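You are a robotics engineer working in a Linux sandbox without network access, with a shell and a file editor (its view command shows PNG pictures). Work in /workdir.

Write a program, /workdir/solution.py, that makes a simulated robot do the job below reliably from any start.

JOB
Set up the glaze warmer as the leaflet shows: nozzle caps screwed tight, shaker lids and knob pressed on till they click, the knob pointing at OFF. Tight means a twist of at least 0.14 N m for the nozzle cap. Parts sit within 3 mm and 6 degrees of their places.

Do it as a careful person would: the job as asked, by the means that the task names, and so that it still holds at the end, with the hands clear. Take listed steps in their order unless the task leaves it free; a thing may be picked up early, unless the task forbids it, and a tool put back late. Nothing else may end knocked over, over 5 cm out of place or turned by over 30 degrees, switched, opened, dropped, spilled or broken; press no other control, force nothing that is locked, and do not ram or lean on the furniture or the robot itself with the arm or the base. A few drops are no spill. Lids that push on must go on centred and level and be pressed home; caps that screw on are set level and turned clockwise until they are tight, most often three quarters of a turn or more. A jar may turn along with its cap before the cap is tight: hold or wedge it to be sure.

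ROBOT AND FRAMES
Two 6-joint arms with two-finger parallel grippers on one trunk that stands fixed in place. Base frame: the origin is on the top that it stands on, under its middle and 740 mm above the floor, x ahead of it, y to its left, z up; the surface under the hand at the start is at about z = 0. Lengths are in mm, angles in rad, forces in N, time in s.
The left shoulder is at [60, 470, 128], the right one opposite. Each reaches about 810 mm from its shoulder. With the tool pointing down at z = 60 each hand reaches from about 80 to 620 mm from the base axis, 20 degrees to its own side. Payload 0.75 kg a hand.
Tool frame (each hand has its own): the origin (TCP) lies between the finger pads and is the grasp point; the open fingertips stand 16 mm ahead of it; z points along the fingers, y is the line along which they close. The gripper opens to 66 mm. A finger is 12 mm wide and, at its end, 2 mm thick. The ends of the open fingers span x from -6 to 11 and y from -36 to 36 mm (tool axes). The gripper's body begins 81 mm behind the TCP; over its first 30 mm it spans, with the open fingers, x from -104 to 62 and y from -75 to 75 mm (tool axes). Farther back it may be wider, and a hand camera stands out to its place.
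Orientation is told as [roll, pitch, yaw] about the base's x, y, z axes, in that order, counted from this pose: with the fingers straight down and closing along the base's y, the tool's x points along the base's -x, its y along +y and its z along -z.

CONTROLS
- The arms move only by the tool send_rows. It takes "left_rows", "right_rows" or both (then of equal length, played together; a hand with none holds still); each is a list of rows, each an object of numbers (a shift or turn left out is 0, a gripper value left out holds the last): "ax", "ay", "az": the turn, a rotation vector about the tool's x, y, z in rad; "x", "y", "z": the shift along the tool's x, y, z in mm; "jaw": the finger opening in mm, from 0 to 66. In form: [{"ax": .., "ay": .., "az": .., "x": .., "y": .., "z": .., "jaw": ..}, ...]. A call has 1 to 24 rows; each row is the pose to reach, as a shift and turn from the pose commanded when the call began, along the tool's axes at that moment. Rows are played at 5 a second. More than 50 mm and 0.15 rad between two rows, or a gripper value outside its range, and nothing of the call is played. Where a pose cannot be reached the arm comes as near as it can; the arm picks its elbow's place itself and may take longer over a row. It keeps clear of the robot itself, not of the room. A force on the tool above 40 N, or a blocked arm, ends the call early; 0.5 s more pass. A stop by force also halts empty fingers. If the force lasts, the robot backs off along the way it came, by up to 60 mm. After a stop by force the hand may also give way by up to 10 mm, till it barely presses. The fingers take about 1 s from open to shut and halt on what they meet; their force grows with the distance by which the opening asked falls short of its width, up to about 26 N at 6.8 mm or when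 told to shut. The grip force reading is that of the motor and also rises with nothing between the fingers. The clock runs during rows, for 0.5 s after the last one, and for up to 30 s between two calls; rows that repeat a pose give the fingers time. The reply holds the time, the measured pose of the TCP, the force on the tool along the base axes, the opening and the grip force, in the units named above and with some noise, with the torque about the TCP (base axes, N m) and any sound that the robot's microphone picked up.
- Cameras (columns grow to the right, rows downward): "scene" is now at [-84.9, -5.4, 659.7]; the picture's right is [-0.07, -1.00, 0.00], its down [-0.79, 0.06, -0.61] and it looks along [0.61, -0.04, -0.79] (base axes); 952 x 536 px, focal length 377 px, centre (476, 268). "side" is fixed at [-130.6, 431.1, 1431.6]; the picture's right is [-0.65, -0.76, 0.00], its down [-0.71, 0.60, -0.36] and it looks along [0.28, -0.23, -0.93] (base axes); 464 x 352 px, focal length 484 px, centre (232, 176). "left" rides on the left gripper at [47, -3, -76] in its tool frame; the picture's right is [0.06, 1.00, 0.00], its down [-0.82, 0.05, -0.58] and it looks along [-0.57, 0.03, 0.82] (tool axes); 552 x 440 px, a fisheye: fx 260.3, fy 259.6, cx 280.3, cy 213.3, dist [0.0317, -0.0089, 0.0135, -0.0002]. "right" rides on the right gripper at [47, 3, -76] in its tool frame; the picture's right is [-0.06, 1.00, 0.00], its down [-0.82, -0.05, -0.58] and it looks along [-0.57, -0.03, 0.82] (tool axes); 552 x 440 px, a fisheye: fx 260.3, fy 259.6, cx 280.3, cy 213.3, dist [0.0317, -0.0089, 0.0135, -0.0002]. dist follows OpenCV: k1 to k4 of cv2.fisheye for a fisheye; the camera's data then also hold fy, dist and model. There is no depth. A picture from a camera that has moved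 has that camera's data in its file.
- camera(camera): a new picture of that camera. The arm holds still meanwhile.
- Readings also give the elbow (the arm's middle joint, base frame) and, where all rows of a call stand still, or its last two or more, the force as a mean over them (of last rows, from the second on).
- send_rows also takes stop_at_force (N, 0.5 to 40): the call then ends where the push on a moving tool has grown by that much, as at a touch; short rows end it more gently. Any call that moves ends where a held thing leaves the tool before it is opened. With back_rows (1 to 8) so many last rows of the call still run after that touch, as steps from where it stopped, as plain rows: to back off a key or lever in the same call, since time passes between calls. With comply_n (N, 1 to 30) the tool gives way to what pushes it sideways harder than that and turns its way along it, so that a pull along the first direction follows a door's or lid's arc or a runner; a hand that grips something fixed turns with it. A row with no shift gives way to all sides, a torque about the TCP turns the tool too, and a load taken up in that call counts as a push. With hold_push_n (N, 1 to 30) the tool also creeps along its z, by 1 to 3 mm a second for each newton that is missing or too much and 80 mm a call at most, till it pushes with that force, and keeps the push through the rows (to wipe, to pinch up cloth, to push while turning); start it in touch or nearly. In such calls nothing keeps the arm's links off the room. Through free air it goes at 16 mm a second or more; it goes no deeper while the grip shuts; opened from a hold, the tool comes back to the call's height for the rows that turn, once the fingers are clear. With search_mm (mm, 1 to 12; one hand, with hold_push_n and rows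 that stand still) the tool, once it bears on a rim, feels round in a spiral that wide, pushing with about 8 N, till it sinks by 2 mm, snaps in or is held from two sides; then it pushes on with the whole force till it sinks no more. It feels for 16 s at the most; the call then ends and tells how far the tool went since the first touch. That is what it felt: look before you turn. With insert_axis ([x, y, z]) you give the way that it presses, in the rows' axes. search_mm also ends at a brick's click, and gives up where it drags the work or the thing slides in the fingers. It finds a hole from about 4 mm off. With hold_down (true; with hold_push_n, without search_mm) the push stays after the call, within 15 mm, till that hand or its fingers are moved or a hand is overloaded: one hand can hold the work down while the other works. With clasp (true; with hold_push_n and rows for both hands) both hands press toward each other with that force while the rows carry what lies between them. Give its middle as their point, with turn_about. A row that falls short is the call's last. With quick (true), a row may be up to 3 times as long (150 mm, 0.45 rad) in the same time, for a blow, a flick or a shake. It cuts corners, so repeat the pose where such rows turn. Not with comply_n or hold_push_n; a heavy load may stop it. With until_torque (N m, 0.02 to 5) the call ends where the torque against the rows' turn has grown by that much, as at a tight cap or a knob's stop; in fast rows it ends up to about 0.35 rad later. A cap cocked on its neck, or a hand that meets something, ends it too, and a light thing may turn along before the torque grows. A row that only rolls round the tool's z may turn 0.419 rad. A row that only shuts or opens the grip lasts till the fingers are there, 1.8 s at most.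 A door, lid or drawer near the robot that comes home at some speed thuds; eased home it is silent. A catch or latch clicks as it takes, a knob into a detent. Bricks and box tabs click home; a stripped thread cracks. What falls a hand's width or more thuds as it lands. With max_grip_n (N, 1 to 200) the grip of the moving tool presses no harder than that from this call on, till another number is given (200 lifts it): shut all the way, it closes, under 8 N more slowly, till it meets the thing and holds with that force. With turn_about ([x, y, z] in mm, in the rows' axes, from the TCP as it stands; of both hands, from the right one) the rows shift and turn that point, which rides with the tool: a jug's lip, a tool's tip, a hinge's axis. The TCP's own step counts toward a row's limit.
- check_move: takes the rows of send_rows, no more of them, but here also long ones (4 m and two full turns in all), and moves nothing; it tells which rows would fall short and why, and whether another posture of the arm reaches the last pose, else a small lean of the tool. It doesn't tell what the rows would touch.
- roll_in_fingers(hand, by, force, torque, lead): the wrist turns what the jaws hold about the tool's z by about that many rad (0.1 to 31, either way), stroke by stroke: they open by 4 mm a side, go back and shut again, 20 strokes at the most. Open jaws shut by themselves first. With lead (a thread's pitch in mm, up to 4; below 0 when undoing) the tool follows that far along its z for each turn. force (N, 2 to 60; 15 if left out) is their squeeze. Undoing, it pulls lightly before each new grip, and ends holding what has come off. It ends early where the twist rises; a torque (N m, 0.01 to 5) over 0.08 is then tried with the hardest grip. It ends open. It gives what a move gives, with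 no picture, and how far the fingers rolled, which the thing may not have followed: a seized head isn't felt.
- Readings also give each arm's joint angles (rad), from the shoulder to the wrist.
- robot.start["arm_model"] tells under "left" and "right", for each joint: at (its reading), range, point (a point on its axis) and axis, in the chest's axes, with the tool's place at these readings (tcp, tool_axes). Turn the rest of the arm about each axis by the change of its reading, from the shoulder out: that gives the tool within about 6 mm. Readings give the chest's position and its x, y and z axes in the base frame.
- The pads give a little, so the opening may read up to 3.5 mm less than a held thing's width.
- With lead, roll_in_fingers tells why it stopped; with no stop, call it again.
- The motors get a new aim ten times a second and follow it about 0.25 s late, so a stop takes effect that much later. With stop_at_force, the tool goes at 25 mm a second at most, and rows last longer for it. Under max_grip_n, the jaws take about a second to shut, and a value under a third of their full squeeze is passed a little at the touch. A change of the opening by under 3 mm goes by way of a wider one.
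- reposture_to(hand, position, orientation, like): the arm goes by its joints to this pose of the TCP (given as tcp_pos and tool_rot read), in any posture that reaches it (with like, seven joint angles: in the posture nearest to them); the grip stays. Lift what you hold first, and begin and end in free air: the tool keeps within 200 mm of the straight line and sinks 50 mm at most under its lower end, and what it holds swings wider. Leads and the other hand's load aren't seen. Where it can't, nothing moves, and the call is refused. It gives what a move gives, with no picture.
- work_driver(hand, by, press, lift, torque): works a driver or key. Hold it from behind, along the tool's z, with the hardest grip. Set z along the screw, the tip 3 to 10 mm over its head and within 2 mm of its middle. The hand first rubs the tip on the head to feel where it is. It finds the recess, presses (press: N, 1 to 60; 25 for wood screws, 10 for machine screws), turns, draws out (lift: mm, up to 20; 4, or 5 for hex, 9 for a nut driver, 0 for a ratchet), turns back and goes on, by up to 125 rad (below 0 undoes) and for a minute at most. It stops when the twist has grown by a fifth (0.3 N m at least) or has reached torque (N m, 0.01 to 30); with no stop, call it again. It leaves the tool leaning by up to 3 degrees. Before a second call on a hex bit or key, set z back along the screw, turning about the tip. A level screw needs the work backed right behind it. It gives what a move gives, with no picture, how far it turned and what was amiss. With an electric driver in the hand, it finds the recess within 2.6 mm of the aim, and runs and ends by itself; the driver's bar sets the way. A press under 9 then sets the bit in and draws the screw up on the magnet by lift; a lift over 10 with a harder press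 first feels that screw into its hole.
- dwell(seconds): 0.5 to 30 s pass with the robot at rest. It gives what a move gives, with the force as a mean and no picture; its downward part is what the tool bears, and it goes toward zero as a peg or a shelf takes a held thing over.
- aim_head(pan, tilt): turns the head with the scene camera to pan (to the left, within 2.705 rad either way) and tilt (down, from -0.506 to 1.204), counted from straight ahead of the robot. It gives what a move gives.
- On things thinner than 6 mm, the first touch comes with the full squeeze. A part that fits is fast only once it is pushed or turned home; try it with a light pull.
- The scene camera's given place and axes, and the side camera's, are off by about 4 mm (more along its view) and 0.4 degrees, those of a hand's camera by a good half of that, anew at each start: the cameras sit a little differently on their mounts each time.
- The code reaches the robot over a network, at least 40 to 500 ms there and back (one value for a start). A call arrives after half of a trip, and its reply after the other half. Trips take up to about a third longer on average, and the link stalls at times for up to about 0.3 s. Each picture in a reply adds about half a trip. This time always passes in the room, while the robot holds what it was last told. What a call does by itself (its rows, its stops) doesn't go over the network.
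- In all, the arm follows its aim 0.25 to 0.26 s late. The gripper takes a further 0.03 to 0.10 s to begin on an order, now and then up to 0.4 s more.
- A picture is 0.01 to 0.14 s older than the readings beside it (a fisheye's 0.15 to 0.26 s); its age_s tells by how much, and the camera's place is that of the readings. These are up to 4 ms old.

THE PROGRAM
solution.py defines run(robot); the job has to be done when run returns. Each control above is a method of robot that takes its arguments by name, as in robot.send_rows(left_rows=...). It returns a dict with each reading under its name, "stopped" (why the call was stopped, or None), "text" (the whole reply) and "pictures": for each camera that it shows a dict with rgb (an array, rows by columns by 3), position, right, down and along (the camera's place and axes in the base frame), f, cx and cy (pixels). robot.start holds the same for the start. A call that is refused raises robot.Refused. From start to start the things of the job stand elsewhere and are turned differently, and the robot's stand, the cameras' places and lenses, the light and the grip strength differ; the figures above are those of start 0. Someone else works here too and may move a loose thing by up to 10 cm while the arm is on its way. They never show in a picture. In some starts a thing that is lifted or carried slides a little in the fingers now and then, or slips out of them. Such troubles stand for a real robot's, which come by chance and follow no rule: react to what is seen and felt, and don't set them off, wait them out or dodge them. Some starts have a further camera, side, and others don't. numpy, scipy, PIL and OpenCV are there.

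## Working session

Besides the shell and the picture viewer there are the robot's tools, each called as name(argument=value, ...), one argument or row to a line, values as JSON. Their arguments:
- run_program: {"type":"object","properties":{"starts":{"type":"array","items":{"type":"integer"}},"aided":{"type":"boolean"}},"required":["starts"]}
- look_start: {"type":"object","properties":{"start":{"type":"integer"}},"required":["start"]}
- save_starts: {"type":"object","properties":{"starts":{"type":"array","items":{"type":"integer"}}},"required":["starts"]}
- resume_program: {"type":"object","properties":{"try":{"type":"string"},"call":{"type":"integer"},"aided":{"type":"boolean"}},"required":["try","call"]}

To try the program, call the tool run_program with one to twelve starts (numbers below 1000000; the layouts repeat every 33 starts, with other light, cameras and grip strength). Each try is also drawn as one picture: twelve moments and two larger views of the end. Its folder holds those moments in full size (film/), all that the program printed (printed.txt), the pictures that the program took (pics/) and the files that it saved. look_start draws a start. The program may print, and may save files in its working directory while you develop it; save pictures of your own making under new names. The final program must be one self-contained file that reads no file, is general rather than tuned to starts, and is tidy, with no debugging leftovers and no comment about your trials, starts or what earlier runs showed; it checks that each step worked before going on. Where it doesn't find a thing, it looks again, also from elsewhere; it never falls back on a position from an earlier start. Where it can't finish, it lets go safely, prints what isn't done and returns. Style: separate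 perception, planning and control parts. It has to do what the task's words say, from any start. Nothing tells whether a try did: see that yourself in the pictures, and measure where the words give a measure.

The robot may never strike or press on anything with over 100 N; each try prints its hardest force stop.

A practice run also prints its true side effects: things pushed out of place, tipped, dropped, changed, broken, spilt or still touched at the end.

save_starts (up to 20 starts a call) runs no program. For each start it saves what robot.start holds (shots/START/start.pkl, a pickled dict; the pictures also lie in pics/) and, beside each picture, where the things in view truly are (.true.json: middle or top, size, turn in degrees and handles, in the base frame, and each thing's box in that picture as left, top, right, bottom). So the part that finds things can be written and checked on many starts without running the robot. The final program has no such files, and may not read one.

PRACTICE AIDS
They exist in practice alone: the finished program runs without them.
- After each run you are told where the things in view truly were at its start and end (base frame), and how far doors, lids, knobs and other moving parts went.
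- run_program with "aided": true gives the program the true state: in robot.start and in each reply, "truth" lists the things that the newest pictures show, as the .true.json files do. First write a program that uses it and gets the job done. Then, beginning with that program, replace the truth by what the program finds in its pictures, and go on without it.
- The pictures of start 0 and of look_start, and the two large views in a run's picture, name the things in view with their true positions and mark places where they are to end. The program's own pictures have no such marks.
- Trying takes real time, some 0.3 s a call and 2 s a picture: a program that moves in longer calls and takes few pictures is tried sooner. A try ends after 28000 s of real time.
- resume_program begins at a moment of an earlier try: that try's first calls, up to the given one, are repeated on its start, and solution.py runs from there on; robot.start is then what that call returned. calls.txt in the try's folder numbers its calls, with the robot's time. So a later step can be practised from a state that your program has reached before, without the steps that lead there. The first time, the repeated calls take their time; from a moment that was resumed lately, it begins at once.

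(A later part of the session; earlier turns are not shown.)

run_program(
  starts=[1017,60,126,159,192,225,258,291],
  aided=true,
)

```text
start 1017: the program ran to its end; ended at 173 s after 63 calls; force stops 0; side effects: warmer strawberry is still touched; picture: runs/028_start1017/film.png
truly, at the start (base frame, mm): water insert middle [425.0, 315.0, 55.0], turned -90.0 degrees; well plate middle [320.0, 315.0, 31.0], turned -90.0 degrees; chocolate glaze bottle middle [196.0, 211.0, 71.0], turned 113.0 degrees; strawberry glaze bottle middle [73.0, 329.0, 21.0], turned -169.0 degrees; pandan glaze bottle middle [185.0, 276.0, 71.0], turned -12.0 degrees; red sugar shaker middle [217.0, -175.0, 42.0], turned -90.0 degrees; yellow sugar shaker middle [203.0, -273.0, 42.0], turned 89.0 degrees; blue sugar shaker middle [228.0, -328.0, 42.0], turned 1.0 degrees; dial thermometer middle [143.0, -231.0, 10.0], turned -32.0 degrees; nozzle cap middle [380.0, -200.0, 33.0], turned 26.0 degrees; nozzle cap middle [375.0, -253.0, 33.0], turned -90.0 degrees; nozzle cap middle [409.0, -439.0, 11.0], turned -176.0 degrees; shaker lid middle [297.0, -175.0, 20.0], turned -90.0 degrees; shaker lid middle [297.0, -253.0, 20.0], turned -90.0 degrees; shaker lid middle [326.0, -412.0, 8.0], turned -88.0 degrees; heat knob middle [453.0, -142.0, 23.0], turned -23.0 degrees
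truly, at the end (base frame, mm): water insert middle [425.0, 315.0, 55.0], turned -90.0 degrees; well plate middle [320.0, 315.0, 31.0], turned -90.0 degrees; chocolate glaze bottle middle [196.0, 211.0, 71.0], turned 113.0 degrees; strawberry glaze bottle middle [316.0, 44.0, 169.0], turned -180.0 degrees; pandan glaze bottle middle [185.0, 276.0, 71.0], turned -12.0 degrees; red sugar shaker middle [217.0, -175.0, 42.0], turned -90.0 degrees; yellow sugar shaker middle [203.0, -273.0, 42.0], turned 89.0 degrees; blue sugar shaker middle [228.0, -328.0, 42.0], turned 1.0 degrees; dial thermometer middle [143.0, -231.0, 10.0], turned -32.0 degrees; nozzle cap middle [380.0, -200.0, 33.0], turned 26.0 degrees; nozzle cap middle [375.0, -253.0, 33.0], turned -90.0 degrees; nozzle cap middle [409.0, -439.0, 11.0], turned -176.0 degrees; shaker lid middle [297.0, -175.0, 20.0], turned -90.0 degrees; shaker lid middle [297.0, -253.0, 20.0], turned -90.0 degrees; shaker lid middle [326.0, -412.0, 8.0], turned -88.0 degrees; heat knob middle [453.0, -142.0, 23.0], turned -23.0 degrees
GOT strawberry bottle try 1 support 0.80
real 356 waiting 155 calls 63 pics 20 clock 172.1

start 60: the program ran to its end; ended at 171 s after 70 calls; force stops 0; side effects: none; picture: runs/028_start60/film.png
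truly, at the start (base frame, mm): water insert middle [425.0, 315.0, 55.0], turned -90.0 degrees; well plate middle [320.0, 315.0, 31.0], turned -90.0 degrees; chocolate glaze bottle middle [196.0, 211.0, 71.0], turned 113.0 degrees; strawberry glaze bottle middle [73.0, 329.0, 21.0], turned -169.0 degrees; pandan glaze bottle middle [185.0, 276.0, 71.0], turned -12.0 degrees; red sugar shaker middle [217.0, -175.0, 42.0], turned -90.0 degrees; yellow sugar shaker middle [203.0, -273.0, 42.0], turned 89.0 degrees; blue sugar shaker middle [228.0, -328.0, 42.0], turned 1.0 degrees; dial thermometer middle [143.0, -232.0, 10.0], turned -32.0 degrees; nozzle cap middle [380.0, -200.0, 33.0], turned 26.0 degrees; nozzle cap middle [375.0, -253.0, 33.0], turned -90.0 degrees; nozzle cap middle [409.0, -439.0, 11.0], turned -176.0 degrees; shaker lid middle [297.0, -175.0, 20.0], turned -90.0 degrees; shaker lid middle [297.0, -253.0, 20.0], turned -90.0 degrees; shaker lid middle [326.0, -412.0, 8.0], turned -88.0 degrees; heat knob middle [453.0, -142.0, 23.0], turned -23.0 degrees
truly, at the end (base frame, mm): water insert middle [425.0, 315.0, 55.0], turned -90.0 degrees; well plate middle [320.0, 315.0, 31.0], turned -90.0 degrees; chocolate glaze bottle middle [196.0, 211.0, 71.0], turned 113.0 degrees; strawberry glaze bottle middle [73.0, 329.0, 21.0], turned -169.0 degrees; pandan glaze bottle middle [185.0, 276.0, 71.0], turned -12.0 degrees; red sugar shaker middle [217.0, -175.0, 42.0], turned -90.0 degrees; yellow sugar shaker middle [203.0, -273.0, 42.0], turned 89.0 degrees; blue sugar shaker middle [228.0, -328.0, 42.0], turned 1.0 degrees; dial thermometer middle [143.0, -232.0, 10.0], turned -32.0 degrees; nozzle cap middle [380.0, -200.0, 33.0], turned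 26.0 degrees; nozzle cap middle [375.0, -253.0, 33.0], turned -90.0 degrees; nozzle cap middle [409.0, -439.0, 11.0], turned -176.0 degrees; shaker lid middle [297.0, -175.0, 20.0], turned -90.0 degrees; shaker lid middle [297.0, -253.0, 20.0], turned -90.0 degrees; shaker lid middle [326.0, -412.0, 8.0], turned -88.0 degrees; heat knob middle [453.0, -142.0, 23.0], turned -23.0 degrees
Setback: a pose was out of reach.
Setback: a pose was out of reach.
Setback: a pose was out of reach.
Setback: a pose was out of reach.
Setback: a pose was out of reach.
Setback: a pose was out of reach.
Setback: a pose was out of reach.
Setback: a pose was out of reach.
Setback: a pose was out of reach.
real 365 waiting 152 calls 70 pics 27 clock 170.3

start 126: the program ran to its end; ended at 160 s after 66 calls; force stops 0; side effects: warmer strawberry is still touched; picture: runs/028_start126/film.png
truly, at the start (base frame, mm): water insert middle [425.0, 315.0, 55.0], turned -90.0 degrees; well plate middle [320.0, 315.0, 31.0], turned -90.0 degrees; chocolate glaze bottle middle [196.0, 211.0, 71.0], turned 113.0 degrees; strawberry glaze bottle middle [73.0, 329.0, 21.0], turned -169.0 degrees; pandan glaze bottle middle [185.0, 276.0, 71.0], turned -12.0 degrees; red sugar shaker middle [217.0, -175.0, 42.0], turned -90.0 degrees; yellow sugar shaker middle [203.0, -273.0, 42.0], turned 89.0 degrees; blue sugar shaker middle [228.0, -328.0, 42.0], turned 1.0 degrees; dial thermometer middle [143.0, -231.0, 10.0], turned -32.0 degrees; nozzle cap middle [380.0, -200.0, 33.0], turned 26.0 degrees; nozzle cap middle [375.0, -253.0, 33.0], turned -90.0 degrees; nozzle cap middle [409.0, -439.0, 11.0], turned -176.0 degrees; shaker lid middle [297.0, -175.0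, 20.0], turned -90.0 degrees; shaker lid middle [297.0, -253.0, 20.0], turned -90.0 degrees; shaker lid middle [326.0, -412.0, 8.0], turned -88.0 degrees; heat knob middle [453.0, -142.0, 23.0], turned -23.0 degrees
truly, at the end (base frame, mm): water insert middle [425.0, 315.0, 55.0], turned -90.0 degrees; well plate middle [320.0, 315.0, 31.0], turned -90.0 degrees; chocolate glaze bottle middle [196.0, 211.0, 71.0], turned 113.0 degrees; strawberry glaze bottle middle [315.0, 45.0, 167.0], turned -180.0 degrees; pandan glaze bottle middle [185.0, 276.0, 71.0], turned -12.0 degrees; red sugar shaker middle [217.0, -175.0, 42.0], turned -90.0 degrees; yellow sugar shaker middle [203.0, -273.0, 42.0], turned 89.0 degrees; blue sugar shaker middle [228.0, -328.0, 42.0], turned 1.0 degrees; dial thermometer middle [143.0, -231.0, 10.0], turned -32.0 degrees; nozzle cap middle [380.0, -200.0, 33.0], turned 26.0 degrees; nozzle cap middle [375.0, -253.0, 33.0], turned -90.0 degrees; nozzle cap middle [409.0, -439.0, 11.0], turned -176.0 degrees; shaker lid middle [297.0, -175.0, 20.0], turned -90.0 degrees; shaker lid middle [297.0, -253.0, 20.0], turned -90.0 degrees; shaker lid middle [326.0, -412.0, 8.0], turned -88.0 degrees; heat knob middle [453.0, -142.0, 23.0], turned -23.0 degrees
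GOT strawberry bottle try 1 support 0.83
real 337 waiting 149 calls 66 pics 20 clock 159.3

start 159: the program ran to its end; ended at 165 s after 66 calls; force stops 0; side effects: warmer strawberry is still touched; picture: runs/028_start159/film.png
truly, at the start (base frame, mm): water insert middle [425.0, 315.0, 55.0], turned -90.0 degrees; well plate middle [320.0, 315.0, 31.0], turned -90.0 degrees; chocolate glaze bottle middle [196.0, 211.0, 71.0], turned 113.0 degrees; strawberry glaze bottle middle [73.0, 329.0, 21.0], turned -169.0 degrees; pandan glaze bottle middle [185.0, 276.0, 71.0], turned -12.0 degrees; red sugar shaker middle [217.0, -175.0, 42.0], turned -90.0 degrees; yellow sugar shaker middle [203.0, -273.0, 42.0], turned 89.0 degrees; blue sugar shaker middle [228.0, -328.0, 42.0], turned 1.0 degrees; dial thermometer middle [143.0, -232.0, 10.0], turned -32.0 degrees; nozzle cap middle [380.0, -200.0, 33.0], turned 26.0 degrees; nozzle cap middle [375.0, -253.0, 33.0], turned -90.0 degrees; nozzle cap middle [409.0, -439.0, 11.0], turned -176.0 degrees; shaker lid middle [297.0, -175.0, 20.0], turned -90.0 degrees; shaker lid middle [297.0, -253.0, 20.0], turned -90.0 degrees; shaker lid middle [326.0, -412.0, 8.0], turned -88.0 degrees; heat knob middle [453.0, -142.0, 23.0], turned -23.0 degrees
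truly, at the end (base frame, mm): water insert middle [425.0, 315.0, 55.0], turned -90.0 degrees; well plate middle [320.0, 315.0, 31.0], turned -90.0 degrees; chocolate glaze bottle middle [196.0, 211.0, 71.0], turned 113.0 degrees; strawberry glaze bottle middle [316.0, 44.0, 164.0], turned -179.0 degrees; pandan glaze bottle middle [185.0, 276.0, 71.0], turned -12.0 degrees; red sugar shaker middle [217.0, -175.0, 42.0], turned -90.0 degrees; yellow sugar shaker middle [203.0, -273.0, 42.0], turned 89.0 degrees; blue sugar shaker middle [228.0, -328.0, 42.0], turned 1.0 degrees; dial thermometer middle [143.0, -232.0, 10.0], turned -32.0 degrees; nozzle cap middle [380.0, -200.0, 33.0], turned 26.0 degrees; nozzle cap middle [375.0, -253.0, 33.0], turned -90.0 degrees; nozzle cap middle [409.0, -439.0, 11.0], turned -176.0 degrees; shaker lid middle [297.0, -175.0, 20.0], turned -90.0 degrees; shaker lid middle [297.0, -253.0, 20.0], turned -90.0 degrees; shaker lid middle [326.0, -412.0, 8.0], turned -88.0 degrees; heat knob middle [453.0, -142.0, 23.0], turned -23.0 degrees
GOT strawberry bottle try 1 support 0.84
real 339 waiting 154 calls 66 pics 20 clock 164.8

start 192: the program ran to its end; ended at 156 s after 66 calls; force stops 0; side effects: warmer strawberry is still touched; picture: runs/028_start192/film.png
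truly, at the start (base frame, mm): water insert middle [425.0, 315.0, 55.0], turned -90.0 degrees; well plate middle [320.0, 315.0, 31.0], turned -90.0 degrees; chocolate glaze bottle middle [196.0, 211.0, 71.0], turned 113.0 degrees; strawberry glaze bottle middle [73.0, 329.0, 21.0], turned -169.0 degrees; pandan glaze bottle middle [185.0, 276.0, 71.0], turned -12.0 degrees; red sugar shaker middle [217.0, -175.0, 42.0], turned -90.0 degrees; yellow sugar shaker middle [203.0, -273.0, 42.0], turned 89.0 degrees; blue sugar shaker middle [228.0, -328.0, 42.0], turned 1.0 degrees; dial thermometer middle [143.0, -232.0, 10.0], turned -32.0 degrees; nozzle cap middle [380.0, -200.0, 33.0], turned 26.0 degrees; nozzle cap middle [375.0, -253.0, 33.0], turned -90.0 degrees; nozzle cap middle [409.0, -439.0, 11.0], turned -176.0 degrees; shaker lid middle [297.0, -175.0, 20.0], turned -90.0 degrees; shaker lid middle [297.0, -253.0, 20.0], turned -90.0 degrees; shaker lid middle [326.0, -412.0, 8.0], turned -88.0 degrees; heat knob middle [453.0, -142.0, 23.0], turned -23.0 degrees
truly, at the end (base frame, mm): water insert middle [425.0, 315.0, 55.0], turned -90.0 degrees; well plate middle [320.0, 315.0, 31.0], turned -90.0 degrees; chocolate glaze bottle middle [196.0, 211.0, 71.0], turned 113.0 degrees; strawberry glaze bottle middle [317.0, 44.0, 166.0], turned -180.0 degrees; pandan glaze bottle middle [185.0, 276.0, 71.0], turned -12.0 degrees; red sugar shaker middle [217.0, -175.0, 42.0], turned -90.0 degrees; yellow sugar shaker middle [203.0, -273.0, 42.0], turned 89.0 degrees; blue sugar shaker middle [228.0, -328.0, 42.0], turned 1.0 degrees; dial thermometer middle [143.0, -232.0, 10.0], turned -32.0 degrees; nozzle cap middle [380.0, -200.0, 33.0], turned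 26.0 degrees; nozzle cap middle [375.0, -253.0, 33.0], turned -90.0 degrees; nozzle cap middle [409.0, -439.0, 11.0], turned -176.0 degrees; shaker lid middle [297.0, -175.0, 20.0], turned -90.0 degrees; shaker lid middle [297.0, -253.0, 20.0], turned -90.0 degrees; shaker lid middle [326.0, -412.0, 8.0], turned -88.0 degrees; heat knob middle [453.0, -142.0, 23.0], turned -23.0 degrees
GOT strawberry bottle try 1 support 0.87
real 331 waiting 143 calls 66 pics 20 clock 156.1

start 225: the program ran to its end; ended at 109 s after 33 calls; force stops 0; side effects: warmer strawberry is still touched; warmer strawberry does not stay where it was left; picture: runs/028_start225/film.png
truly, at the start (base frame, mm): water insert middle [425.0, 315.0, 55.0], turned -90.0 degrees; well plate middle [320.0, 315.0, 31.0], turned -90.0 degrees; chocolate glaze bottle middle [196.0, 211.0, 71.0], turned 113.0 degrees; strawberry glaze bottle middle [73.0, 329.0, 21.0], turned -169.0 degrees; pandan glaze bottle middle [185.0, 276.0, 71.0], turned -12.0 degrees; red sugar shaker middle [217.0, -175.0, 42.0], turned -90.0 degrees; yellow sugar shaker middle [203.0, -273.0, 42.0], turned 89.0 degrees; blue sugar shaker middle [228.0, -328.0, 42.0], turned 1.0 degrees; dial thermometer middle [143.0, -231.0, 10.0], turned -32.0 degrees; nozzle cap middle [380.0, -200.0, 33.0], turned 26.0 degrees; nozzle cap middle [375.0, -253.0, 33.0], turned -90.0 degrees; nozzle cap middle [409.0, -439.0, 11.0], turned -176.0 degrees; shaker lid middle [297.0, -175.0, 20.0], turned -90.0 degrees; shaker lid middle [297.0, -253.0, 20.0], turned -90.0 degrees; shaker lid middle [326.0, -412.0, 8.0], turned -88.0 degrees; heat knob middle [453.0, -142.0, 23.0], turned -23.0 degrees
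truly, at the end (base frame, mm): water insert middle [425.0, 315.0, 55.0], turned -90.0 degrees; well plate middle [320.0, 315.0, 31.0], turned -90.0 degrees; chocolate glaze bottle middle [196.0, 211.0, 71.0], turned 113.0 degrees; strawberry glaze bottle middle [320.0, 44.0, 165.0], turned -176.0 degrees; pandan glaze bottle middle [185.0, 276.0, 71.0], turned -12.0 degrees; red sugar shaker middle [217.0, -175.0, 42.0], turned -90.0 degrees; yellow sugar shaker middle [203.0, -273.0, 42.0], turned 89.0 degrees; blue sugar shaker middle [228.0, -328.0, 42.0], turned 1.0 degrees; dial thermometer middle [143.0, -231.0, 10.0], turned -32.0 degrees; nozzle cap middle [380.0, -200.0, 33.0], turned 26.0 degrees; nozzle cap middle [375.0, -253.0, 33.0], turned -90.0 degrees; nozzle cap middle [409.0, -439.0, 11.0], turned -176.0 degrees; shaker lid middle [297.0, -175.0, 20.0], turned -90.0 degrees; shaker lid middle [297.0, -253.0, 20.0], turned -90.0 degrees; shaker lid middle [326.0, -412.0, 8.0], turned -88.0 degrees; heat knob middle [453.0, -142.0, 23.0], turned -23.0 degrees
GOT strawberry bottle try 1 support 0.53
real 279 waiting 94 calls 33 pics 12 clock 108.1

start 258: the program ran to its end; ended at 175 s after 72 calls; force stops 0; side effects: warmer strawberry is still touched; picture: runs/028_start258/film.png
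truly, at the start (base frame, mm): water insert middle [425.0, 315.0, 55.0], turned -90.0 degrees; well plate middle [320.0, 315.0, 31.0], turned -90.0 degrees; chocolate glaze bottle middle [196.0, 211.0, 71.0], turned 113.0 degrees; strawberry glaze bottle middle [73.0, 329.0, 21.0], turned -169.0 degrees; pandan glaze bottle middle [185.0, 276.0, 71.0], turned -12.0 degrees; red sugar shaker middle [217.0, -175.0, 42.0], turned -90.0 degrees; yellow sugar shaker middle [203.0, -273.0, 42.0], turned 89.0 degrees; blue sugar shaker middle [228.0, -328.0, 42.0], turned 1.0 degrees; dial thermometer middle [143.0, -232.0, 10.0], turned -32.0 degrees; nozzle cap middle [380.0, -200.0, 33.0], turned 26.0 degrees; nozzle cap middle [375.0, -253.0, 33.0], turned -90.0 degrees; nozzle cap middle [409.0, -439.0, 11.0], turned -176.0 degrees; shaker lid middle [297.0, -175.0, 20.0], turned -90.0 degrees; shaker lid middle [297.0, -253.0, 20.0], turned -90.0 degrees; shaker lid middle [326.0, -412.0, 8.0], turned -88.0 degrees; heat knob middle [453.0, -142.0, 23.0], turned -23.0 degrees
truly, at the end (base frame, mm): water insert middle [425.0, 315.0, 55.0], turned -90.0 degrees; well plate middle [320.0, 315.0, 31.0], turned -90.0 degrees; chocolate glaze bottle middle [196.0, 211.0, 71.0], turned 113.0 degrees; strawberry glaze bottle middle [315.0, 44.0, 170.0], turned -179.0 degrees; pandan glaze bottle middle [185.0, 276.0, 71.0], turned -12.0 degrees; red sugar shaker middle [217.0, -175.0, 42.0], turned -90.0 degrees; yellow sugar shaker middle [203.0, -273.0, 42.0], turned 89.0 degrees; blue sugar shaker middle [228.0, -328.0, 42.0], turned 1.0 degrees; dial thermometer middle [143.0, -232.0, 10.0], turned -32.0 degrees; nozzle cap middle [380.0, -200.0, 33.0], turned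 26.0 degrees; nozzle cap middle [375.0, -253.0, 33.0], turned -90.0 degrees; nozzle cap middle [409.0, -439.0, 11.0], turned -176.0 degrees; shaker lid middle [297.0, -175.0, 20.0], turned -90.0 degrees; shaker lid middle [297.0, -253.0, 20.0], turned -90.0 degrees; shaker lid middle [326.0, -412.0, 8.0], turned -88.0 degrees; heat knob middle [453.0, -142.0, 23.0], turned -23.0 degrees
Setback: a pose was out of reach.
GOT strawberry bottle try 2 support 0.85
real 351 waiting 164 calls 72 pics 23 clock 174.1

start 291: the program ran to its end; ended at 311 s after 118 calls; force stops 0; side effects: warmer strawberry is still touched; picture: runs/028_start291/film.png
truly, at the start (base frame, mm): water insert middle [425.0, 315.0, 55.0], turned -90.0 degrees; well plate middle [320.0, 315.0, 31.0], turned -90.0 degrees; chocolate glaze bottle middle [196.0, 211.0, 71.0], turned 113.0 degrees; strawberry glaze bottle middle [73.0, 329.0, 21.0], turned -169.0 degrees; pandan glaze bottle middle [185.0, 276.0, 71.0], turned -12.0 degrees; red sugar shaker middle [217.0, -175.0, 42.0], turned -90.0 degrees; yellow sugar shaker middle [203.0, -273.0, 42.0], turned 89.0 degrees; blue sugar shaker middle [228.0, -328.0, 42.0], turned 1.0 degrees; dial thermometer middle [143.0, -232.0, 10.0], turned -32.0 degrees; nozzle cap middle [380.0, -200.0, 33.0], turned 26.0 degrees; nozzle cap middle [375.0, -253.0, 33.0], turned -90.0 degrees; nozzle cap middle [409.0, -439.0, 11.0], turned -176.0 degrees; shaker lid middle [297.0, -175.0, 20.0], turned -90.0 degrees; shaker lid middle [297.0, -253.0, 20.0], turned -90.0 degrees; shaker lid middle [326.0, -412.0, 8.0], turned -88.0 degrees; heat knob middle [453.0, -142.0, 23.0], turned -23.0 degrees
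truly, at the end (base frame, mm): water insert middle [425.0, 315.0, 55.0], turned -90.0 degrees; well plate middle [320.0, 315.0, 31.0], turned -90.0 degrees; chocolate glaze bottle middle [196.0, 211.0, 71.0], turned 113.0 degrees; strawberry glaze bottle middle [318.0, 42.0, 163.0], turned 91.0 degrees; pandan glaze bottle middle [185.0, 276.0, 71.0], turned -12.0 degrees; red sugar shaker middle [217.0, -175.0, 42.0], turned -90.0 degrees; yellow sugar shaker middle [203.0, -273.0, 42.0], turned 89.0 degrees; blue sugar shaker middle [228.0, -328.0, 42.0], turned 1.0 degrees; dial thermometer middle [143.0, -232.0, 10.0], turned -32.0 degrees; nozzle cap middle [380.0, -200.0, 33.0], turned 26.0 degrees; nozzle cap middle [375.0, -253.0, 33.0], turned -90.0 degrees; shaker lid middle [297.0, -175.0, 20.0], turned -90.0 degrees; shaker lid middle [297.0, -253.0, 20.0], turned -90.0 degrees; shaker lid middle [326.0, -412.0, 8.0], turned -88.0 degrees; heat knob middle [453.0, -142.0, 23.0], turned -23.0 degrees; warmer housing middle [275.0, 30.0, 52.0], turned -90.0 degrees
Setback: a pose was out of reach.
Setback: the strawberry bottle isn't where it was.
Setback: the strawberry bottle isn't where it was set down.
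GOT strawberry bottle try 4 support 0.77
real 481 waiting 273 calls 118 pics 35 clock 310.1
```

```bash
cd /workdir && grep -v '^found' runs/028_start60/notes.txt | cut -c1-220 | head -80; grep -h short runs/028_start*/notes.txt | cut -c1-200; sed -n 1,200p src/h_control.py
```

```text
2 5   mv l 18 dq [-928.8 -890.1  652.3   -0.6  -71.7 -926.9] miss [-0.4  1.5 -1.0 -6.6  1.3 -1.8] lead [ -2.6 -20.9   3.0   1.1  -7.3  -3.7] --+0-- free F15
4 10   mv r 16 dq [-870.6 -528.5  133.4    3.1   91.9 -867.2] miss [-2.8  1.5  1.1  4.7  1.2 -4.0] lead [ -0.2 -20.9   0.9   0.8  -7.2  -1.5] --+0-- free F15
6 11  route left gap 25.0 z 368 246 top 368
7 16   mv l 12 dq [1093.2  194.0  238.2    7.8 -242.4   -5.7] miss [-0.6 -1.8  1.8  2.4 -2.9 -3.8] lead [ 3.8  1.7  1.0  3.1 -4.2  0.3] ++++-- free F8
8 16    look l [ 0.4 -1.6 -0.3 -1.6 -8.7  1.7] sd [0.1 0.1 0.0 0.4 0.3 0.3] warm0.74 
8 16  route left gap 25.0 z 246 230 top 246
9 18   mv l 8 dq [-467.0   62.0   18.0   33.9 -267.0  -23.3] miss [ 0.7  0.9 -0.7  1.6  3.0 -0.4] lead [-3.2 -0.1  2.2  1.7 -7.7 -0.4] -+++-- free F5
10 18    look l [ 0.2 -0.2 -0.2 -2.8  0.2  1.3] sd [0.1 0.1 0.0 0.4 0.2 0.3] warm0.65 
10 18  route left gap 25.0 z 230 228 top 230
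11 22   mv l 9 dq [-555.3 -180.6  168.0    3.3   14.0   -8.0] miss [ 3.0 -0.6  2.1  0.3  2.6  5.2] lead [ -6.1 -22.0  -0.1   1.3   0.7  -5.3] --+0+- free F11
12 22    look l [-0.0 -0.3  0.0 -0.2 -0.7 -1.9] sd [0.2 0.2 0.2 1.1 1.4 1.1] warm0.60 
12 22  route left gap 25.0 z 228 247 top 247
13 24   mv l 8 dq [ 393.9 -201.3   55.5  -15.7  499.0  -23.4] miss [-1.0  0.6 -1.9 -7.7 -3.1 -5.3] lead [  3.5 -17.6   2.4  -0.1   3.9   1.9] +-+-+- free F11
14 24    look l [0.0 0.3 0.3 1.6 1.8 1.4] sd [0.3 0.2 0.1 1.2 1.6 1.0] warm0.64 
14 24  route left gap 25.0 z 247 369 top 369
15 27   mv l 9 dq [-467.9  127.9 -483.7  -18.8   -3.3   66.7] miss [-3.5  0.2  2.4 -4.3 -2.6  6.2] lead [ -0.7   2.8 -14.5   0.2  -2.6   3.0] -+--0+ free F15
15 27  route right gap 25.0 z 367 232 top 367
16 30   mv r 12 dq [1152.9   48.2  433.4   -3.4 -492.8   -7.4] miss [-1.8  1.6 -1.3 -3.5 -2.2 -4.3] lead [ 5.8  0.0  2.4 -1.7 -4.9  2.4] +++0-- free F7
17 30    look r [-1.7  0.0  3.7  3.6 -9.0  0.3] sd [0.0 0.1 0.0 0.3 0.2 0.3] warm0.86 
17 30  route right gap 25.0 z 232 238 top 239
18 33   mv r 8 dq [-391.3  301.4 -298.0  -11.7  -27.1  100.3] miss [ 3.7 -7.9 11.0 -8.6 -1.9  8.7] lead [ -4.3   4.5 -22.6   3.1  -3.3   1.2] -+---+ free F14
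19 33    look r [-0.0  0.1 -0.1  1.3  0.6  0.6] sd [0.0 0.1 0.0 0.3 0.2 0.2] warm0.90 
19 33  route right gap 25.0 z 237 237 top 240
20 36   mv r 9 dq [-496.3 -281.6  264.9    7.1   16.2   -1.9] miss [-2.8  4.0  0.6  6.7  0.1 -1.2] lead [  0.4 -22.5   0.5   0.8   5.7   1.7] --+++0 free F14
21 36    look r [ 0.3 -0.1 -0.1 -0.3  0.5  1.2] sd [0.2 0.1 0.1 0.8 0.9 0.7] warm0.91 
21 36  route right gap 25.0 z 236 254 top 254
22 39   mv r 8 dq [ 297.2 -197.3   45.0   11.0  505.0  -10.4] miss [ 5.4  1.3 -1.6  2.2  2.5  6.9] lead [  0.7 -18.5   2.1   2.1   3.2  -6.5] +-+++- free F12
23 39    look r [ 0.8  0.4  0.3  0.3  0.2 -0.1] sd [0.1 0.2 0.1 1.0 0.7 1.0] warm0.97 
23 39  route right gap 25.0 z 254 369 top 369
24 42   mv r 8 dq [-562.5  133.2 -461.1   -6.8    1.6  -85.7] miss [-0.6  3.0 -1.5 -6.0  4.2  0.2] lead [ -0.9   1.7 -14.0   2.4  -0.8  -3.4] -+--0- free F15
24 42 found water insert True [426.5 309.2  55.0] 1 0.69
24 42 found well plate True [320.7 309.0  30.9] 0 0.80
24 42 found chocolate bottle True [196.5 204.9  71.1] 0 0.76
24 42 found strawberry bottle True [ 73.2 323.6  21.0] 90 0.72
24 42 found pandan bottle True [185.7 270.4  71.2] 0 0.72
24 42 found red shaker True [ 216.4 -181.0   42.3] 0 0.84
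24 42 found yellow shaker True [ 202.1 -278.7   42.2] 0 0.78
24 42 found blue shaker True [ 226.9 -333.8   42.1] 0 0.69
24 42 found heat knob True [ 453.1 -148.4   22.7] 0 0.81
24 42 found thermometer True [ 141.9 -237.3    9.6] 77 0.76
24 42 found nozzle cap True [ 379.2 -206.4   33.1] 0 0.89
24 42 found shaker lid True [ 296.3 -181.1   20.1] 0 0.90
24 42 found nozzle cap True [ 374.1 -259.5   33.2] 0 0.87
24 42 found shaker lid True [ 296.4 -259.2   20.1] 0 0.89
24 42 found nozzle cap True [ 407.1 -446.0   11.8] 117 0.72
24 42 found shaker lid True [ 324.9 -418.2    8.0] 0 0.75
24 42  cant strawberry bottle -0.42
24 42  cant strawberry bottle 0.42
24 42  cant strawberry bottle 0.42
24 42 PLAN strawberry bottle left [510.0 520.0   0.0] cost 39.0 lean 38 60 [ 73.2 323.6  21.0]
24 42  route left gap 25.0 24.0 z 370 162 78 top 370
26 80   mv l 31 dq [1779.0  397.9  777.7 -249.3 -269.6 -976.1] miss [ 5.1 -5.6 -1.3  3.0 -4.8  6.5] lead [-0.5  3.5  2.8 -3.9 -0.8 -0.9] +++0-+ free F7
27 80    look l [-0.5  0.5 -1.2  0.4 -2.9  0.8] sd [0.2 0.2 0.1 0.7 1.1 0.3] warm0.85 stra0.94 pand0.96 choc0.69 
27 80    pic 10 strawberry bottle true [-202.0  299.0   21.0] tilt 90 yaw -169.0 est-true [-1.2  2.0  0.3] tilt 89.8
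28 82 TEXT send_rows left hand out of reach, approached as far as the arm can: row 5 (row 5: the arm would meet the robot's body; short by 4.0 mm and 0.0 rad)
29 82    look l [ 0.5  0.7 -0.1  2.2 -1.2 -1.2] sd [0.1 0.1 0.1 0.4 0.8 0.2] warm0.83 stra0.90 pand0.97 
29 82    pic 11 strawberry bottle true [-202.0  299.0   21.0] tilt 90 yaw -169.0 est-true [-0.2  1.7  0.7] tilt 89.6
29 82 PRINT short [ 1.2 -1.3  5.1]
29 82 PRINT Setback: a pose was out of reach.
29 82  cant strawberry bottle -0.42
29 82 PLAN strawberry bottle left [510.0 579.0  21.0] cost 56.6 lean 37 30 [ 73.3 325.0  21.7]
29 82  route left gap 0.5 25.0 24.5 z 30 114 119 83 top 119
32 96   mv l 37 dq [  44.6  -75.9 -166.8   28.4  230.3 3108.4] miss [-0.8  1.5 -0.4  3.3 -1.3  0.4] lead [ 3.1  1.4  3.1 -4.2 -1.1  1.9] +++0-+ free F7
33 96    look l [-0.8 -1.0 -0.8 -1.4 -0.2 -0.7] sd [0.1 0.1 0.2 0.3 1.1 0.2] warm0.78 stra0.90 pand0.80 well0.84 wate0.65 
33 96    pic 12 strawberry bottle true [-202.0  299.0   21.0] tilt 90 yaw -169.0 est-true [-1.1  1.9  0.6] tilt 89.6
34 99 TEXT send_rows left hand out of reach, approached as far as the arm can: row 5 (row 5: the arm would meet the robot's body; short by 4.0 mm and 0.0 rad)
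35 99    look l [-0.1  0.1 -0.0  1.0 -0.1  0.1] sd [0.1 0.0 0.2 0.4 1.0 0.2] warmnan stra0.89 pand0.96 well0.76 wate0.60 
35 99    pic 13 strawberry bottle true [-202.0  299.0   21.0] tilt 90 yaw -169.0 est-true [-0.0  2.0  0.5] tilt 89.6
35 99 PRINT short [-1.2  0.4  5.8]
35 99 PRINT Setback: a pose was out of reach.
35 99  cant strawberry bottle -0.42
35 99 PLAN strawberry bottle left [510.0 579.0  21.0] cost 64.2 lean 38 30 [ 73.5 325.4  21.5]
35 99  route left gap 1.8 2.1 z 35 59 82 top 82
37 107   mv l 9 dq [  61.0  -47.9 -171.6   47.4  223.6  -23.2] miss [ 1.5 -4.8  2.4  4.2 -0.0 -0.0] lead [  1.5   6.5 -15.7   1.4   6.1   2.1] ++-+++ free F12
38 107    look l [-0.0  0.0 -0.0  0.0  0.3 -0.0] sd [0.1 0.1 0.1 0.3 0.8 0.2] warm0.77 stra0.90 pand0.80 well0.86 wate0.71 
38 107    pic 14 strawberry bottle true [-202.0  299.0   21.0] tilt 90 yaw -169.0 est-true [-1.0  2.0  0.6] tilt 89.6
39 109 TEXT send_rows left hand out of reach, approached as far as the arm can: row 5 (row 5: the arm would meet the robot's body; short by 5.0 mm and 0.0 rad)
40 109    look l [-0.0 -0.0 -0.1  0.1 -0.1 -0.0] sd [0.1 0.0 0.2 0.4 0.8 0.1] warmnan stra0.90 pand0.96 well0.78 wate0.57 
40 109    pic 15 strawberry bottle true [-202.0  299.0   21.0] tilt 90 yaw -169.0 est-true [0.1 2.1 0.6] tilt 89.6
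40 109 PRINT short [-0.9 -0.0  6.3]
27 82 TEXT send_rows left hand out of reach, approached as far as the arm can: row 5 (row 5: the arm would meet the robot's body; short by 7.0 mm and 0.0 rad)
28 82 PRINT short [-3.3 -0.8  7.5]
34 94 TEXT send_rows left hand out of reach, approached as far as the arm can: row 1 (row 1: the arm would meet the robot's body; short by 11.0 mm and 0.017 rad)
35 94 PRINT short [-1.1  1.6  2.1]
27 86 TEXT send_rows left hand out of reach, approached as far as the arm can: row 5 (row 5: the arm would meet the robot's body; short by 10.0 mm and 0.0 rad)
28 86 PRINT short [-2.2 -1.2  9.8]
28 82 TEXT send_rows left hand out of reach, approached as far as the arm can: row 5 (row 5: the arm would meet the robot's body; short by 4.0 mm and 0.0 rad)
29 82 PRINT short [ 1.2 -1.3  5.1]
34 99 TEXT send_rows left hand out of reach, approached as far as the arm can: row 5 (row 5: the arm would meet the robot's body; short by 4.0 mm and 0.0 rad)
35 99 PRINT short [-1.2  0.4  5.8]
39 109 TEXT send_rows left hand out of reach, approached as far as the arm can: row 5 (row 5: the arm would meet the robot's body; short by 5.0 mm and 0.0 rad)
40 109 PRINT short [-0.9 -0.0  6.3]
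44 119 TEXT send_rows left hand out of reach, approached as far as the arm can: row 6 (row 6: the arm would meet the robot's body; short by 3.0 mm and 0.0 rad)
45 119 PRINT short [-1.6  0.6  4.7]
49 130 TEXT send_rows left hand out of reach, approached as far as the arm can: row 5 (row 5: the arm would meet the robot's body; short by 4.0 mm and 0.0 rad)
50 130 PRINT short [-0.2  0.7  5.4]
54 140 TEXT send_rows left hand out of reach, approached as far as the arm can: row 5 (row 5: the arm would meet the robot's body; short by 5.0 mm and 0.0 rad)
55 140 PRINT short [-0.7 -0.4  6.7]
59 150 TEXT send_rows left hand out of reach, approached as far as the arm can: row 5 (row 5: the arm would meet the robot's body; short by 5.0 mm and 0.0 rad)
60 150 PRINT short [-0.2 -0.6  6.4]
64 160 TEXT send_rows left hand out of reach, approached as far as the arm can: row 5 (row 5: the arm would meet the robot's body; short by 5.0 mm and 0.0 rad)
65 160 PRINT short [-0.0 -0.0  5.8]
69 170 TEXT send_rows left hand out of reach, approached as far as the arm can: row 5 (row 5: the arm would meet the robot's body; short by 5.0 mm and 0.0 rad)
70 170 PRINT short [ 0.1 -0.3  6.6]


# ======================================================================================
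# Control: moving an arm
# ======================================================================================

class Setback(Exception):
    """Something didn't go as planned; the step is taken up again from what can be seen."""


class OutOfReach(Setback):
    """The arm has stopped short of a pose, as near to it as it can get."""


class Friction:
    """How far each joint's command has to lead for the joint to move: a sag under the arm's weight,
    plus or minus a dead zone.  A Kalman filter per joint follows how both differ from the usual."""
    WIDTHS = np.array([3, 17, 7, 5.5, 5, 5.5]) * 1e-3

    def __init__(self):
        self.state = np.zeros((6, 2))
        self.covariance = np.tile(np.diag([0.3, 0.2]) ** 2, (6, 1, 1))

    def lead(self, joints, directions):
        outward = np.sin(joints[1] + Chain.CRANK)
        sag = np.array([0, -13 - 19 * outward, -5, 0, -1, 0]) * 1e-3 + self.WIDTHS * self.state[:, 0]
        return sag + directions * self.WIDTHS * ([1, 0.76 + 0.41 * outward, 1, 1, 1, 1] + self.state[:, 1])

    def forget(self, share):
        self.covariance += share * np.diag([0.25, 0.08]) ** 2

    def observe(self, joints, directions, command):
        """Learns from where the joints came to rest; a direction of 0 stands for one that is unknown."""
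        surplus = command - joints - self.lead(joints, directions)
        # A nearly straight arm may bend its elbow otherwise than asked, with the tool just where it should be.
        surplus -= surplus[2] / (1 + (joints[2] / 1.15) ** 6) * np.array([0, -0.5, 1, 0, -0.5, 0])
        surplus = np.clip(surplus / self.WIDTHS, -0.7, 0.7)
        for joint in np.flatnonzero(directions):
            row = np.array([1, directions[joint]])
            gain = self.covariance[joint] @ row / (row @ self.covariance[joint] @ row + 0.13 ** 2)
            self.state[joint] = np.clip(self.state[joint] + gain * surplus[joint], [-3, -0.6], [3, 0.8])
            self.covariance[joint] -= np.outer(gain, row @ self.covariance[joint])


class Arm:
    """Drives one hand along paths of joint angles, making up for the friction of its joints."""
    STIFFNESS = np.array([43, 250, 240, 10.4, 37, 10.4])     # N m per rad
    ROW_FIELDS = ("x", "y", "z", "ax", "ay", "az", "jaw")

    def __init__(self, drives, hand):
        self.drives, self.hand, self.chain = drives, hand, hand.chain
        self.friction = Friction()
        self.command, self.anchored = hand.joints.copy(), False

    def anchor(self):
        """Rows count from the pose last commanded; this makes that pose known again without moving the arm."""
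        command = self.hand.joints + self.friction.lead(self.hand.joints, 0)
        tool = self.chain.forward(command)
        with contextlib.suppress(Setback):
            self.drives.call("reposture_to", hand=self.hand.name, position=tool[:3, 3].tolist(),
                             orientation=Rotation.from_matrix(tool[:3, :3] @ DOWN).as_euler("xyz").tolist(),
                             like=np.insert(command, 2, 0).tolist())
            self.command, self.anchored = command, True

    def send(self, commands, jaw=None, **options):
        """Plays joint commands as rows, with further rows between those that lie too far apart."""
        rows = [self.command]
        for command in np.clip(commands, self.chain.LOW - 0.03, self.chain.HIGH + 0.02):
            step = twist_between(self.chain.forward(rows[-1]), self.chain.forward(command))
            count = int(max(length(step[3:]) / 48.5, length(step[:3]) / 0.146)) + 1
            rows += list(np.linspace(rows[-1], command, count + 1)[1:])
        for batch in np.array_split(np.array(rows[1:]), (len(rows) + 22) // 24):
            moves = inverse(self.chain.forward(self.command)) @ self.chain.forward(batch)
            values = [np.r_[move[:3, 3], turn_vector(move[:3, :3]), [] if jaw is None else [jaw]] for move in moves]
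            named = [dict(zip(self.ROW_FIELDS, row.tolist())) for row in values]
            self.drives.call("send_rows", **{f"{self.hand.name}_rows": named}, **options)
            self.command = batch[-1]

    def _paced(self, path, speed):
        """Postures along a path, one for each row: gently away, at `speed` mm a row, and gently in."""
        path = finely(np.vstack(path), 0.01)
        tools = self.chain.forward(path)
        twists = np.array([twist_between(a, b) for a, b in zip(tools, tools[1:])])
        steps = np.maximum(length(twists[:, 3:]), 310 * length(twists[:, :3])) + 1e-6
        covered = np.cumsum(steps) - steps / 2
        times = np.r_[0, np.cumsum(steps / np.minimum(speed, 6 + 0.8 * np.minimum(covered, steps.sum() - covered)))]
        rows = np.linspace(0, times[-1], int(np.ceil(times[-1])) + 1)
        return np.array([np.interp(rows, times, angles) for angles in path.T]).T

    def _leading(self, postures):
        """The commands under which the joints pass through these postures, and the way that each joint
        last turns (0 where it turns too little to tell)."""
        commands, last, run = [self.command], postures[0], np.zeros(6)
        for posture in postures[1:]:
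            step = np.where(abs(posture - last) > 0.0005, posture - last, 0)
            commands.append(np.where(step, posture + self.friction.lead(posture, np.sign(step)), commands[-1]))
            last, run = last + step, np.where(step * run < 0, step, run + step)
        return commands[1:], np.sign(run) * (abs(run) > 0.004)

    def _follow(self, postures, free, **options):
        commands, directions = self._leading(postures)
        self.send(commands + commands[-1:], **options)
        self.friction.forget(0.05 + min(2 * length((postures[-1] - postures[0])[1:5]), 1))
        #D note('  mv', self.hand.name[0], len(postures), 'dq', (postures[-1]-postures[0])*1e3, 'miss', (self.hand.joints-postures[-1])*1e3, 'lead', (self.command-self.hand.joints)*1e3, ''.join('-0+'[int(d)+1] for d in directions), 'free' if free else 'touch', 'F%.0f' % length(np.array(DEV.last[self.hand.name+'_force'])))
        if free:
            self.friction.observe(self.hand.joints, directions, self.command)
            self.anchored &= abs(self.hand.joints - postures[-1]).max() < 0.04

    def move(self, *legs, speed=44, free=True, **options):
        """Follows paths of postures, with a halt after each.  In `free` air the friction is learnt from
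        how the joints end."""
        if not self.anchored:
            self.anchor()
        starts = [self.hand.joints] + [leg[-1] for leg in legs]
        self._follow(np.vstack([self._paced(path, speed) for path in zip(starts, legs)]), free, **options)

    def run_up(self, start, goal):
        """Comes to a posture with every joint in motion, which ends more exactly than a small step would."""
        if not self.anchored:
            self.anchor()
        start = goal - np.where(goal < start, -1, 1) * np.maximum(abs(goal - start), 0.005)
        self._follow([*self._paced([self.hand.joints, start], 14), start, goal], free=True)

    def press(self, joints, force):
        """Bears down in this posture on what the tool touches, with this force in N."""
        rates = self.chain.jacobian(joints, carry(self.chain.forward(joints), PINCH))[5] / 1000
        leads = -force * rates / self.STIFFNESS
        self.send([joints + leads + self.friction.lead(joints, np.clip(leads / 0.003, -1, 1))] * 2)

    def grip(self, gap, force=200):
        self.send([self.command] * 2, gap, max_grip_n=force)
        self.friction.forget(1)


class Drives:
    """Passes calls on to the robot and keeps the hands' readings up to date.  `clicked` tells that a part
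    was heard to snap on, and not to pop off again since; `knocks` counts the stops by force."""

    def __init__(self, robot, world):
        self.robot, self.clicked, self.knocks = robot, False, 0
        self.arms = {hand: Arm(self, hand) for hand in world.hands}

    def call(self, name, **arguments):
        try:
            reply = getattr(self.robot, name)(**arguments)
        except self.robot.Refused as refusal:
            reply = {"stopped": f"refused: {refusal}"}
        for sound in re.findall("snap|click|pop", str(reply.get("heard"))):
            self.clicked = sound != "pop"
        trouble = reply["stopped"] or "out of reach" in reply["text"] and "a pose was out of reach"
        for hand, arm in self.arms.items():
            if f"{hand.name}_tcp_pos" in reply:
                hand.read(reply)
            if trouble:
                arm.command, arm.anchored = hand.joints.copy(), False
        if trouble:
            self.knocks += "force" in trouble or "blocked" in trouble
            raise Setback(trouble) if reply["stopped"] else OutOfReach(trouble)
        return reply
```

```bash
cd /workdir && cat dev/why2.py dev/plans2.py; grep -n "PLAN\| gap \|cant" runs/028_start{1017,126,159,192,225,258,291}/notes.txt | grep -v route | cut -c1-200
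```

```text
"""python3 dev/why2.py layout seat-index: grips of a part near the foot"""
import sys; k,idx=map(int,sys.argv[1:3]); sys.argv=sys.argv[:1]
exec(open('/workdir/dev/mock.py').read())
FOOT_BALLS=FOOT_BALLS+[0,0,0,float(os.environ.get("INF",0))]
cache=pickle.load(open(f'/workdir/dev/worlds/{k}.pkl','rb')); R=Mock(pickle.load(open(f'/workdir/shots/{k}/start.pkl','rb'))); J=Job(R); W=J.world
for h in W.hands: h.joints=PARKED
J.eyes.overview(); J.eyes.search()
for s in J.seats[:idx]:
    p=J.find(s.kind); p.pose=s.pose; p.seated=True
part=J.find(J.seats[idx].kind); print(part.kind.name,part.centre,part.pose[:3,2]*10,W.warmer.pose[:3,3])
P=Planner(W,part); room=P.rooms[int(part.centre[1]<0)]; h=room.hand; rows=[]
for cant in (0,.25,-.25,.42,-.42):
    st=Stop(squared(part),cost=60*cant**2,cant=cant); c=P.grip_costs(room,[st],True)[0]; T=st.tools(P.grips,True)
    for s,g in zip(*np.nonzero((T[...,2,2]<-.45)&(abs(T[...,2,1])<.55))):
        q=h.joints_for(T[s,g]); op=round(min(P.widths[g]+P.faces[g]*abs(cant)+9,66)); G=part.kind.grips[g].pose
        fg=room.foot_gap(q,op)
        if fg>-8 and abs(q[5])<2.7 and h.chain.slack(q)>0: f=room.gaps(finger_cloud(op),T[s,g][None])[0]; b=room.gaps(GRIPPER_CLOUD,T[s,g][None])[0]; rows.append([c[s,g]+st.cost,fg,cant*10,carry(G,PINCH)[2],180-tilt_of(G)/DEG,180-tilt_of(T[s,g])/DEG,np.arcsin(T[s,g][2,1])/DEG,f.min(),f.argmin(),b.min(),b.argmin(),room.link_gaps(q[None]).min(),q[5]])
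print('cost foot cant height tilt lean ytilt finger(gap,which) body(gap,which) link q6; obstacles',len(room.obstacles))
rows=np.array(rows); print(rows[np.argsort(-rows[:,1])][:12]); print(rows[np.argsort(rows[:,0])][:8])
"""first transfer for each seat in each cached world: python3 dev/plans.py layouts.."""
import sys; ks=sys.argv[1:]; sys.argv=sys.argv[:1]
exec(open('/workdir/dev/mock.py').read())
FOOT_BALLS=FOOT_BALLS+[0,0,0,float(os.environ.get("INF",0))]
for k in ks:
    cache=pickle.load(open(f'/workdir/dev/worlds/{k}.pkl','rb')); R=Mock(pickle.load(open(f'/workdir/shots/{k}/start.pkl','rb'))); J=Job(R); W=J.world
    for h in W.hands: h.joints=PARKED
    J.eyes.overview(); J.eyes.search()
    for s in J.seats:
        p=J.find(s.kind); r=min(length((p.centre-h.chain.shoulder)[:2]) for h in W.hands)
        if length(p.centre)>60:
            t=Planner(W,p).transfer(g:=s.stop())
            if t is None: print(k,s.label,'NONE',p.centre,'r %.0f'%r,flush=True)
            elif r<172 or t.cost>13:
                T=p.pose@t.grip.pose; print(k,s.label,'r %.0f'%r,'cost %.1f'%t.cost,'final' if t.stop is g else 'via','w %.0f foot %.0f'%(t.grip.width,Room(W,t.hand).foot_gap(t.hand.joints_for(T),min(t.grip.width+9,66))),'lean %.0f ytilt %.0f'%(180-tilt_of(T)/DEG,np.arcsin(T[2,1])/DEG),flush=True)
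        p.pose=s.pose; p.seated=True
runs/028_start1017/notes.txt:47:24 46  cant strawberry bottle -0.42
runs/028_start1017/notes.txt:48:24 46  cant strawberry bottle 0.42
runs/028_start1017/notes.txt:49:24 46  cant strawberry bottle 0.42
runs/028_start1017/notes.txt:50:24 46 PLAN strawberry bottle left [291.0 520.0  21.0] cost 41.7 lean 24 0 [ 71.3 327.3  21.1]
runs/028_start1017/notes.txt:59:30 89  gap 48.6 42.0 7.56
runs/028_start1017/notes.txt:73:39 115 PLAN strawberry bottle left [510.0 520.0   0.0] cost 8.8 lean 45 45 [350.5 521.1  21.1]
runs/028_start1017/notes.txt:84:45 133  gap 41.4 42.0 0.0
runs/028_start1017/notes.txt:98:54 151 PLAN strawberry bottle left final cost 0.0 lean 0 0 [509.7 519.9  58.9]
runs/028_start1017/notes.txt:107:60 164  gap 41.4 42.0 0.0
runs/028_start126/notes.txt:47:24 43  cant strawberry bottle -0.42
runs/028_start126/notes.txt:48:24 43  cant strawberry bottle 0.42
runs/028_start126/notes.txt:49:24 43  cant strawberry bottle 0.42
runs/028_start126/notes.txt:50:24 43 PLAN strawberry bottle left [211.0 520.0  21.0] cost 40.5 lean 24 0 [ 76.0 328.6  21.1]
runs/028_start126/notes.txt:61:31 86  gap 48.5 42.0 7.56
runs/028_start126/notes.txt:75:40 110 PLAN strawberry bottle left [510.0 520.0   0.0] cost 8.8 lean 45 45 [271.3 523.3  21.1]
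runs/028_start126/notes.txt:86:46 121  gap 41.3 42.0 0.0
runs/028_start126/notes.txt:100:55 137 PLAN strawberry bottle left final cost 0.0 lean 0 0 [510.4 519.7  58.9]
runs/028_start126/notes.txt:113:63 152  gap 41.4 42.0 0.0
runs/028_start159/notes.txt:47:24 45  cant strawberry bottle 0.42
runs/028_start159/notes.txt:48:24 45  cant strawberry bottle 0.42
runs/028_start159/notes.txt:49:24 45 PLAN strawberry bottle left [211.0 520.0  21.0] cost 47.0 lean 24 0 [ 71.3 329.1  21.0]
runs/028_start159/notes.txt:60:31 88  gap 47.5 42.0 7.56
runs/028_start159/notes.txt:74:40 112 PLAN strawberry bottle left [510.0 520.0   0.0] cost 8.8 lean 45 45 [271.4 521.6  21.1]
runs/028_start159/notes.txt:85:46 124  gap 41.3 42.0 0.0
runs/028_start159/notes.txt:99:55 141 PLAN strawberry bottle left final cost 0.0 lean 0 0 [510.2 519.5  59.0]
runs/028_start159/notes.txt:112:63 157  gap 41.3 42.0 0.0
runs/028_start192/notes.txt:47:24 41  cant strawberry bottle 0.42
runs/028_start192/notes.txt:48:24 41 PLAN strawberry bottle left [211.0 520.0  21.0] cost 63.2 lean 24 0 [ 72.2 333.3  21.0]
runs/028_start192/notes.txt:59:31 84  gap 49.4 42.0 7.56
runs/028_start192/notes.txt:73:40 107 PLAN strawberry bottle left [510.0 520.0   0.0] cost 9.0 lean 45 45 [271.7 522.2  20.5]
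runs/028_start192/notes.txt:84:46 118  gap 41.3 42.0 0.0
runs/028_start192/notes.txt:98:55 134 PLAN strawberry bottle left final cost 0.0 lean 0 0 [509.7 521.1  59.0]
runs/028_start192/notes.txt:111:63 148  gap 41.3 42.0 0.0
runs/028_start225/notes.txt:47:24 46  cant strawberry bottle -0.42
runs/028_start225/notes.txt:48:24 46  cant strawberry bottle -0.42
runs/028_start225/notes.txt:49:24 46  cant strawberry bottle -0.42
runs/028_start225/notes.txt:50:24 46 PLAN strawberry bottle left final cost 30.8 lean 63 30 [ 73.5 326.8  21.1]
runs/028_start225/notes.txt:59:29 86  gap 45.4 42.0 7.56
runs/028_start258/notes.txt:47:24 44  cant strawberry bottle 0.42
runs/028_start258/notes.txt:48:24 44  cant strawberry bottle -0.42
runs/028_start258/notes.txt:49:24 44 PLAN strawberry bottle left [468.3 561.7  21.0] cost 48.6 lean 38 30 [ 66.0 329.5  21.2]
runs/028_start258/notes.txt:59:28 82  cant strawberry bottle -0.42
runs/028_start258/notes.txt:60:28 82 PLAN strawberry bottle left [468.3 561.7  21.0] cost 61.3 lean 38 30 [ 66.2 331.8  21.4]
runs/028_start258/notes.txt:73:36 97  gap 49.8 42.0 7.56
runs/028_start258/notes.txt:87:46 116 PLAN strawberry bottle left [510.0 520.0   0.0] cost 9.4 lean 30 60 [508.4 519.2  21.0]
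runs/028_start258/notes.txt:98:53 133  gap 41.4 42.0 0.0
runs/028_start258/notes.txt:112:62 152 PLAN strawberry bottle left final cost 0.0 lean 0 0 [508.9 519.6  59.0]
runs/028_start258/notes.txt:123:69 166  gap 41.4 42.0 0.0
runs/028_start291/notes.txt:47:24 49  cant strawberry bottle 0.42
runs/028_start291/notes.txt:48:24 49  cant strawberry bottle -0.42
runs/028_start291/notes.txt:49:24 49 PLAN strawberry bottle left [468.3 561.7  21.0] cost 54.3 lean 38 30 [ 69.5 331.0  21.1]
runs/028_start291/notes.txt:59:28 86  cant strawberry bottle 0.42
runs/028_start291/notes.txt:60:28 86  cant strawberry bottle -0.42
runs/028_start291/notes.txt:61:28 86 PLAN strawberry bottle left [468.3 561.7  21.0] cost 55.7 lean 38 30 [ 70.3 331.7  21.0]
runs/028_start291/notes.txt:72:33 98  cant strawberry bottle 0.25
runs/028_start291/notes.txt:73:33 98 PLAN strawberry bottle left [291.0 520.0  21.0] cost 21.7 lean 24 20 [ 62.1 309.5  21.2]
runs/028_start291/notes.txt:86:41 122  gap 43.6 42.0 4.5
runs/028_start291/notes.txt:100:51 148 PLAN strawberry bottle left [510.0 520.0   0.0] cost 9.9 lean 30 60 [346.0 517.8  20.9]
runs/028_start291/notes.txt:111:58 166  gap 41.3 42.0 0.0
runs/028_start291/notes.txt:135:73 199 PLAN strawberry bottle left [ 68.3 101.7  21.0] cost 25.5 lean 50 40 [514.5 516.7  56.8]
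runs/028_start291/notes.txt:150:81 219  gap 41.6 42.0 0.0
runs/028_start291/notes.txt:164:90 238 PLAN strawberry bottle right [ 270.0 -520.0    0.0] cost 13.6 lean 30 60 [110.0  59.3  20.8]
runs/028_start291/notes.txt:179:99 263  gap 41.4 42.0 0.0
runs/028_start291/notes.txt:193:109 286 PLAN strawberry bottle right final cost 2.0 lean 15 15 [ 273.1 -519.7   59.1]
runs/028_start291/notes.txt:202:115 300  gap 41.2 42.0 0.0
```

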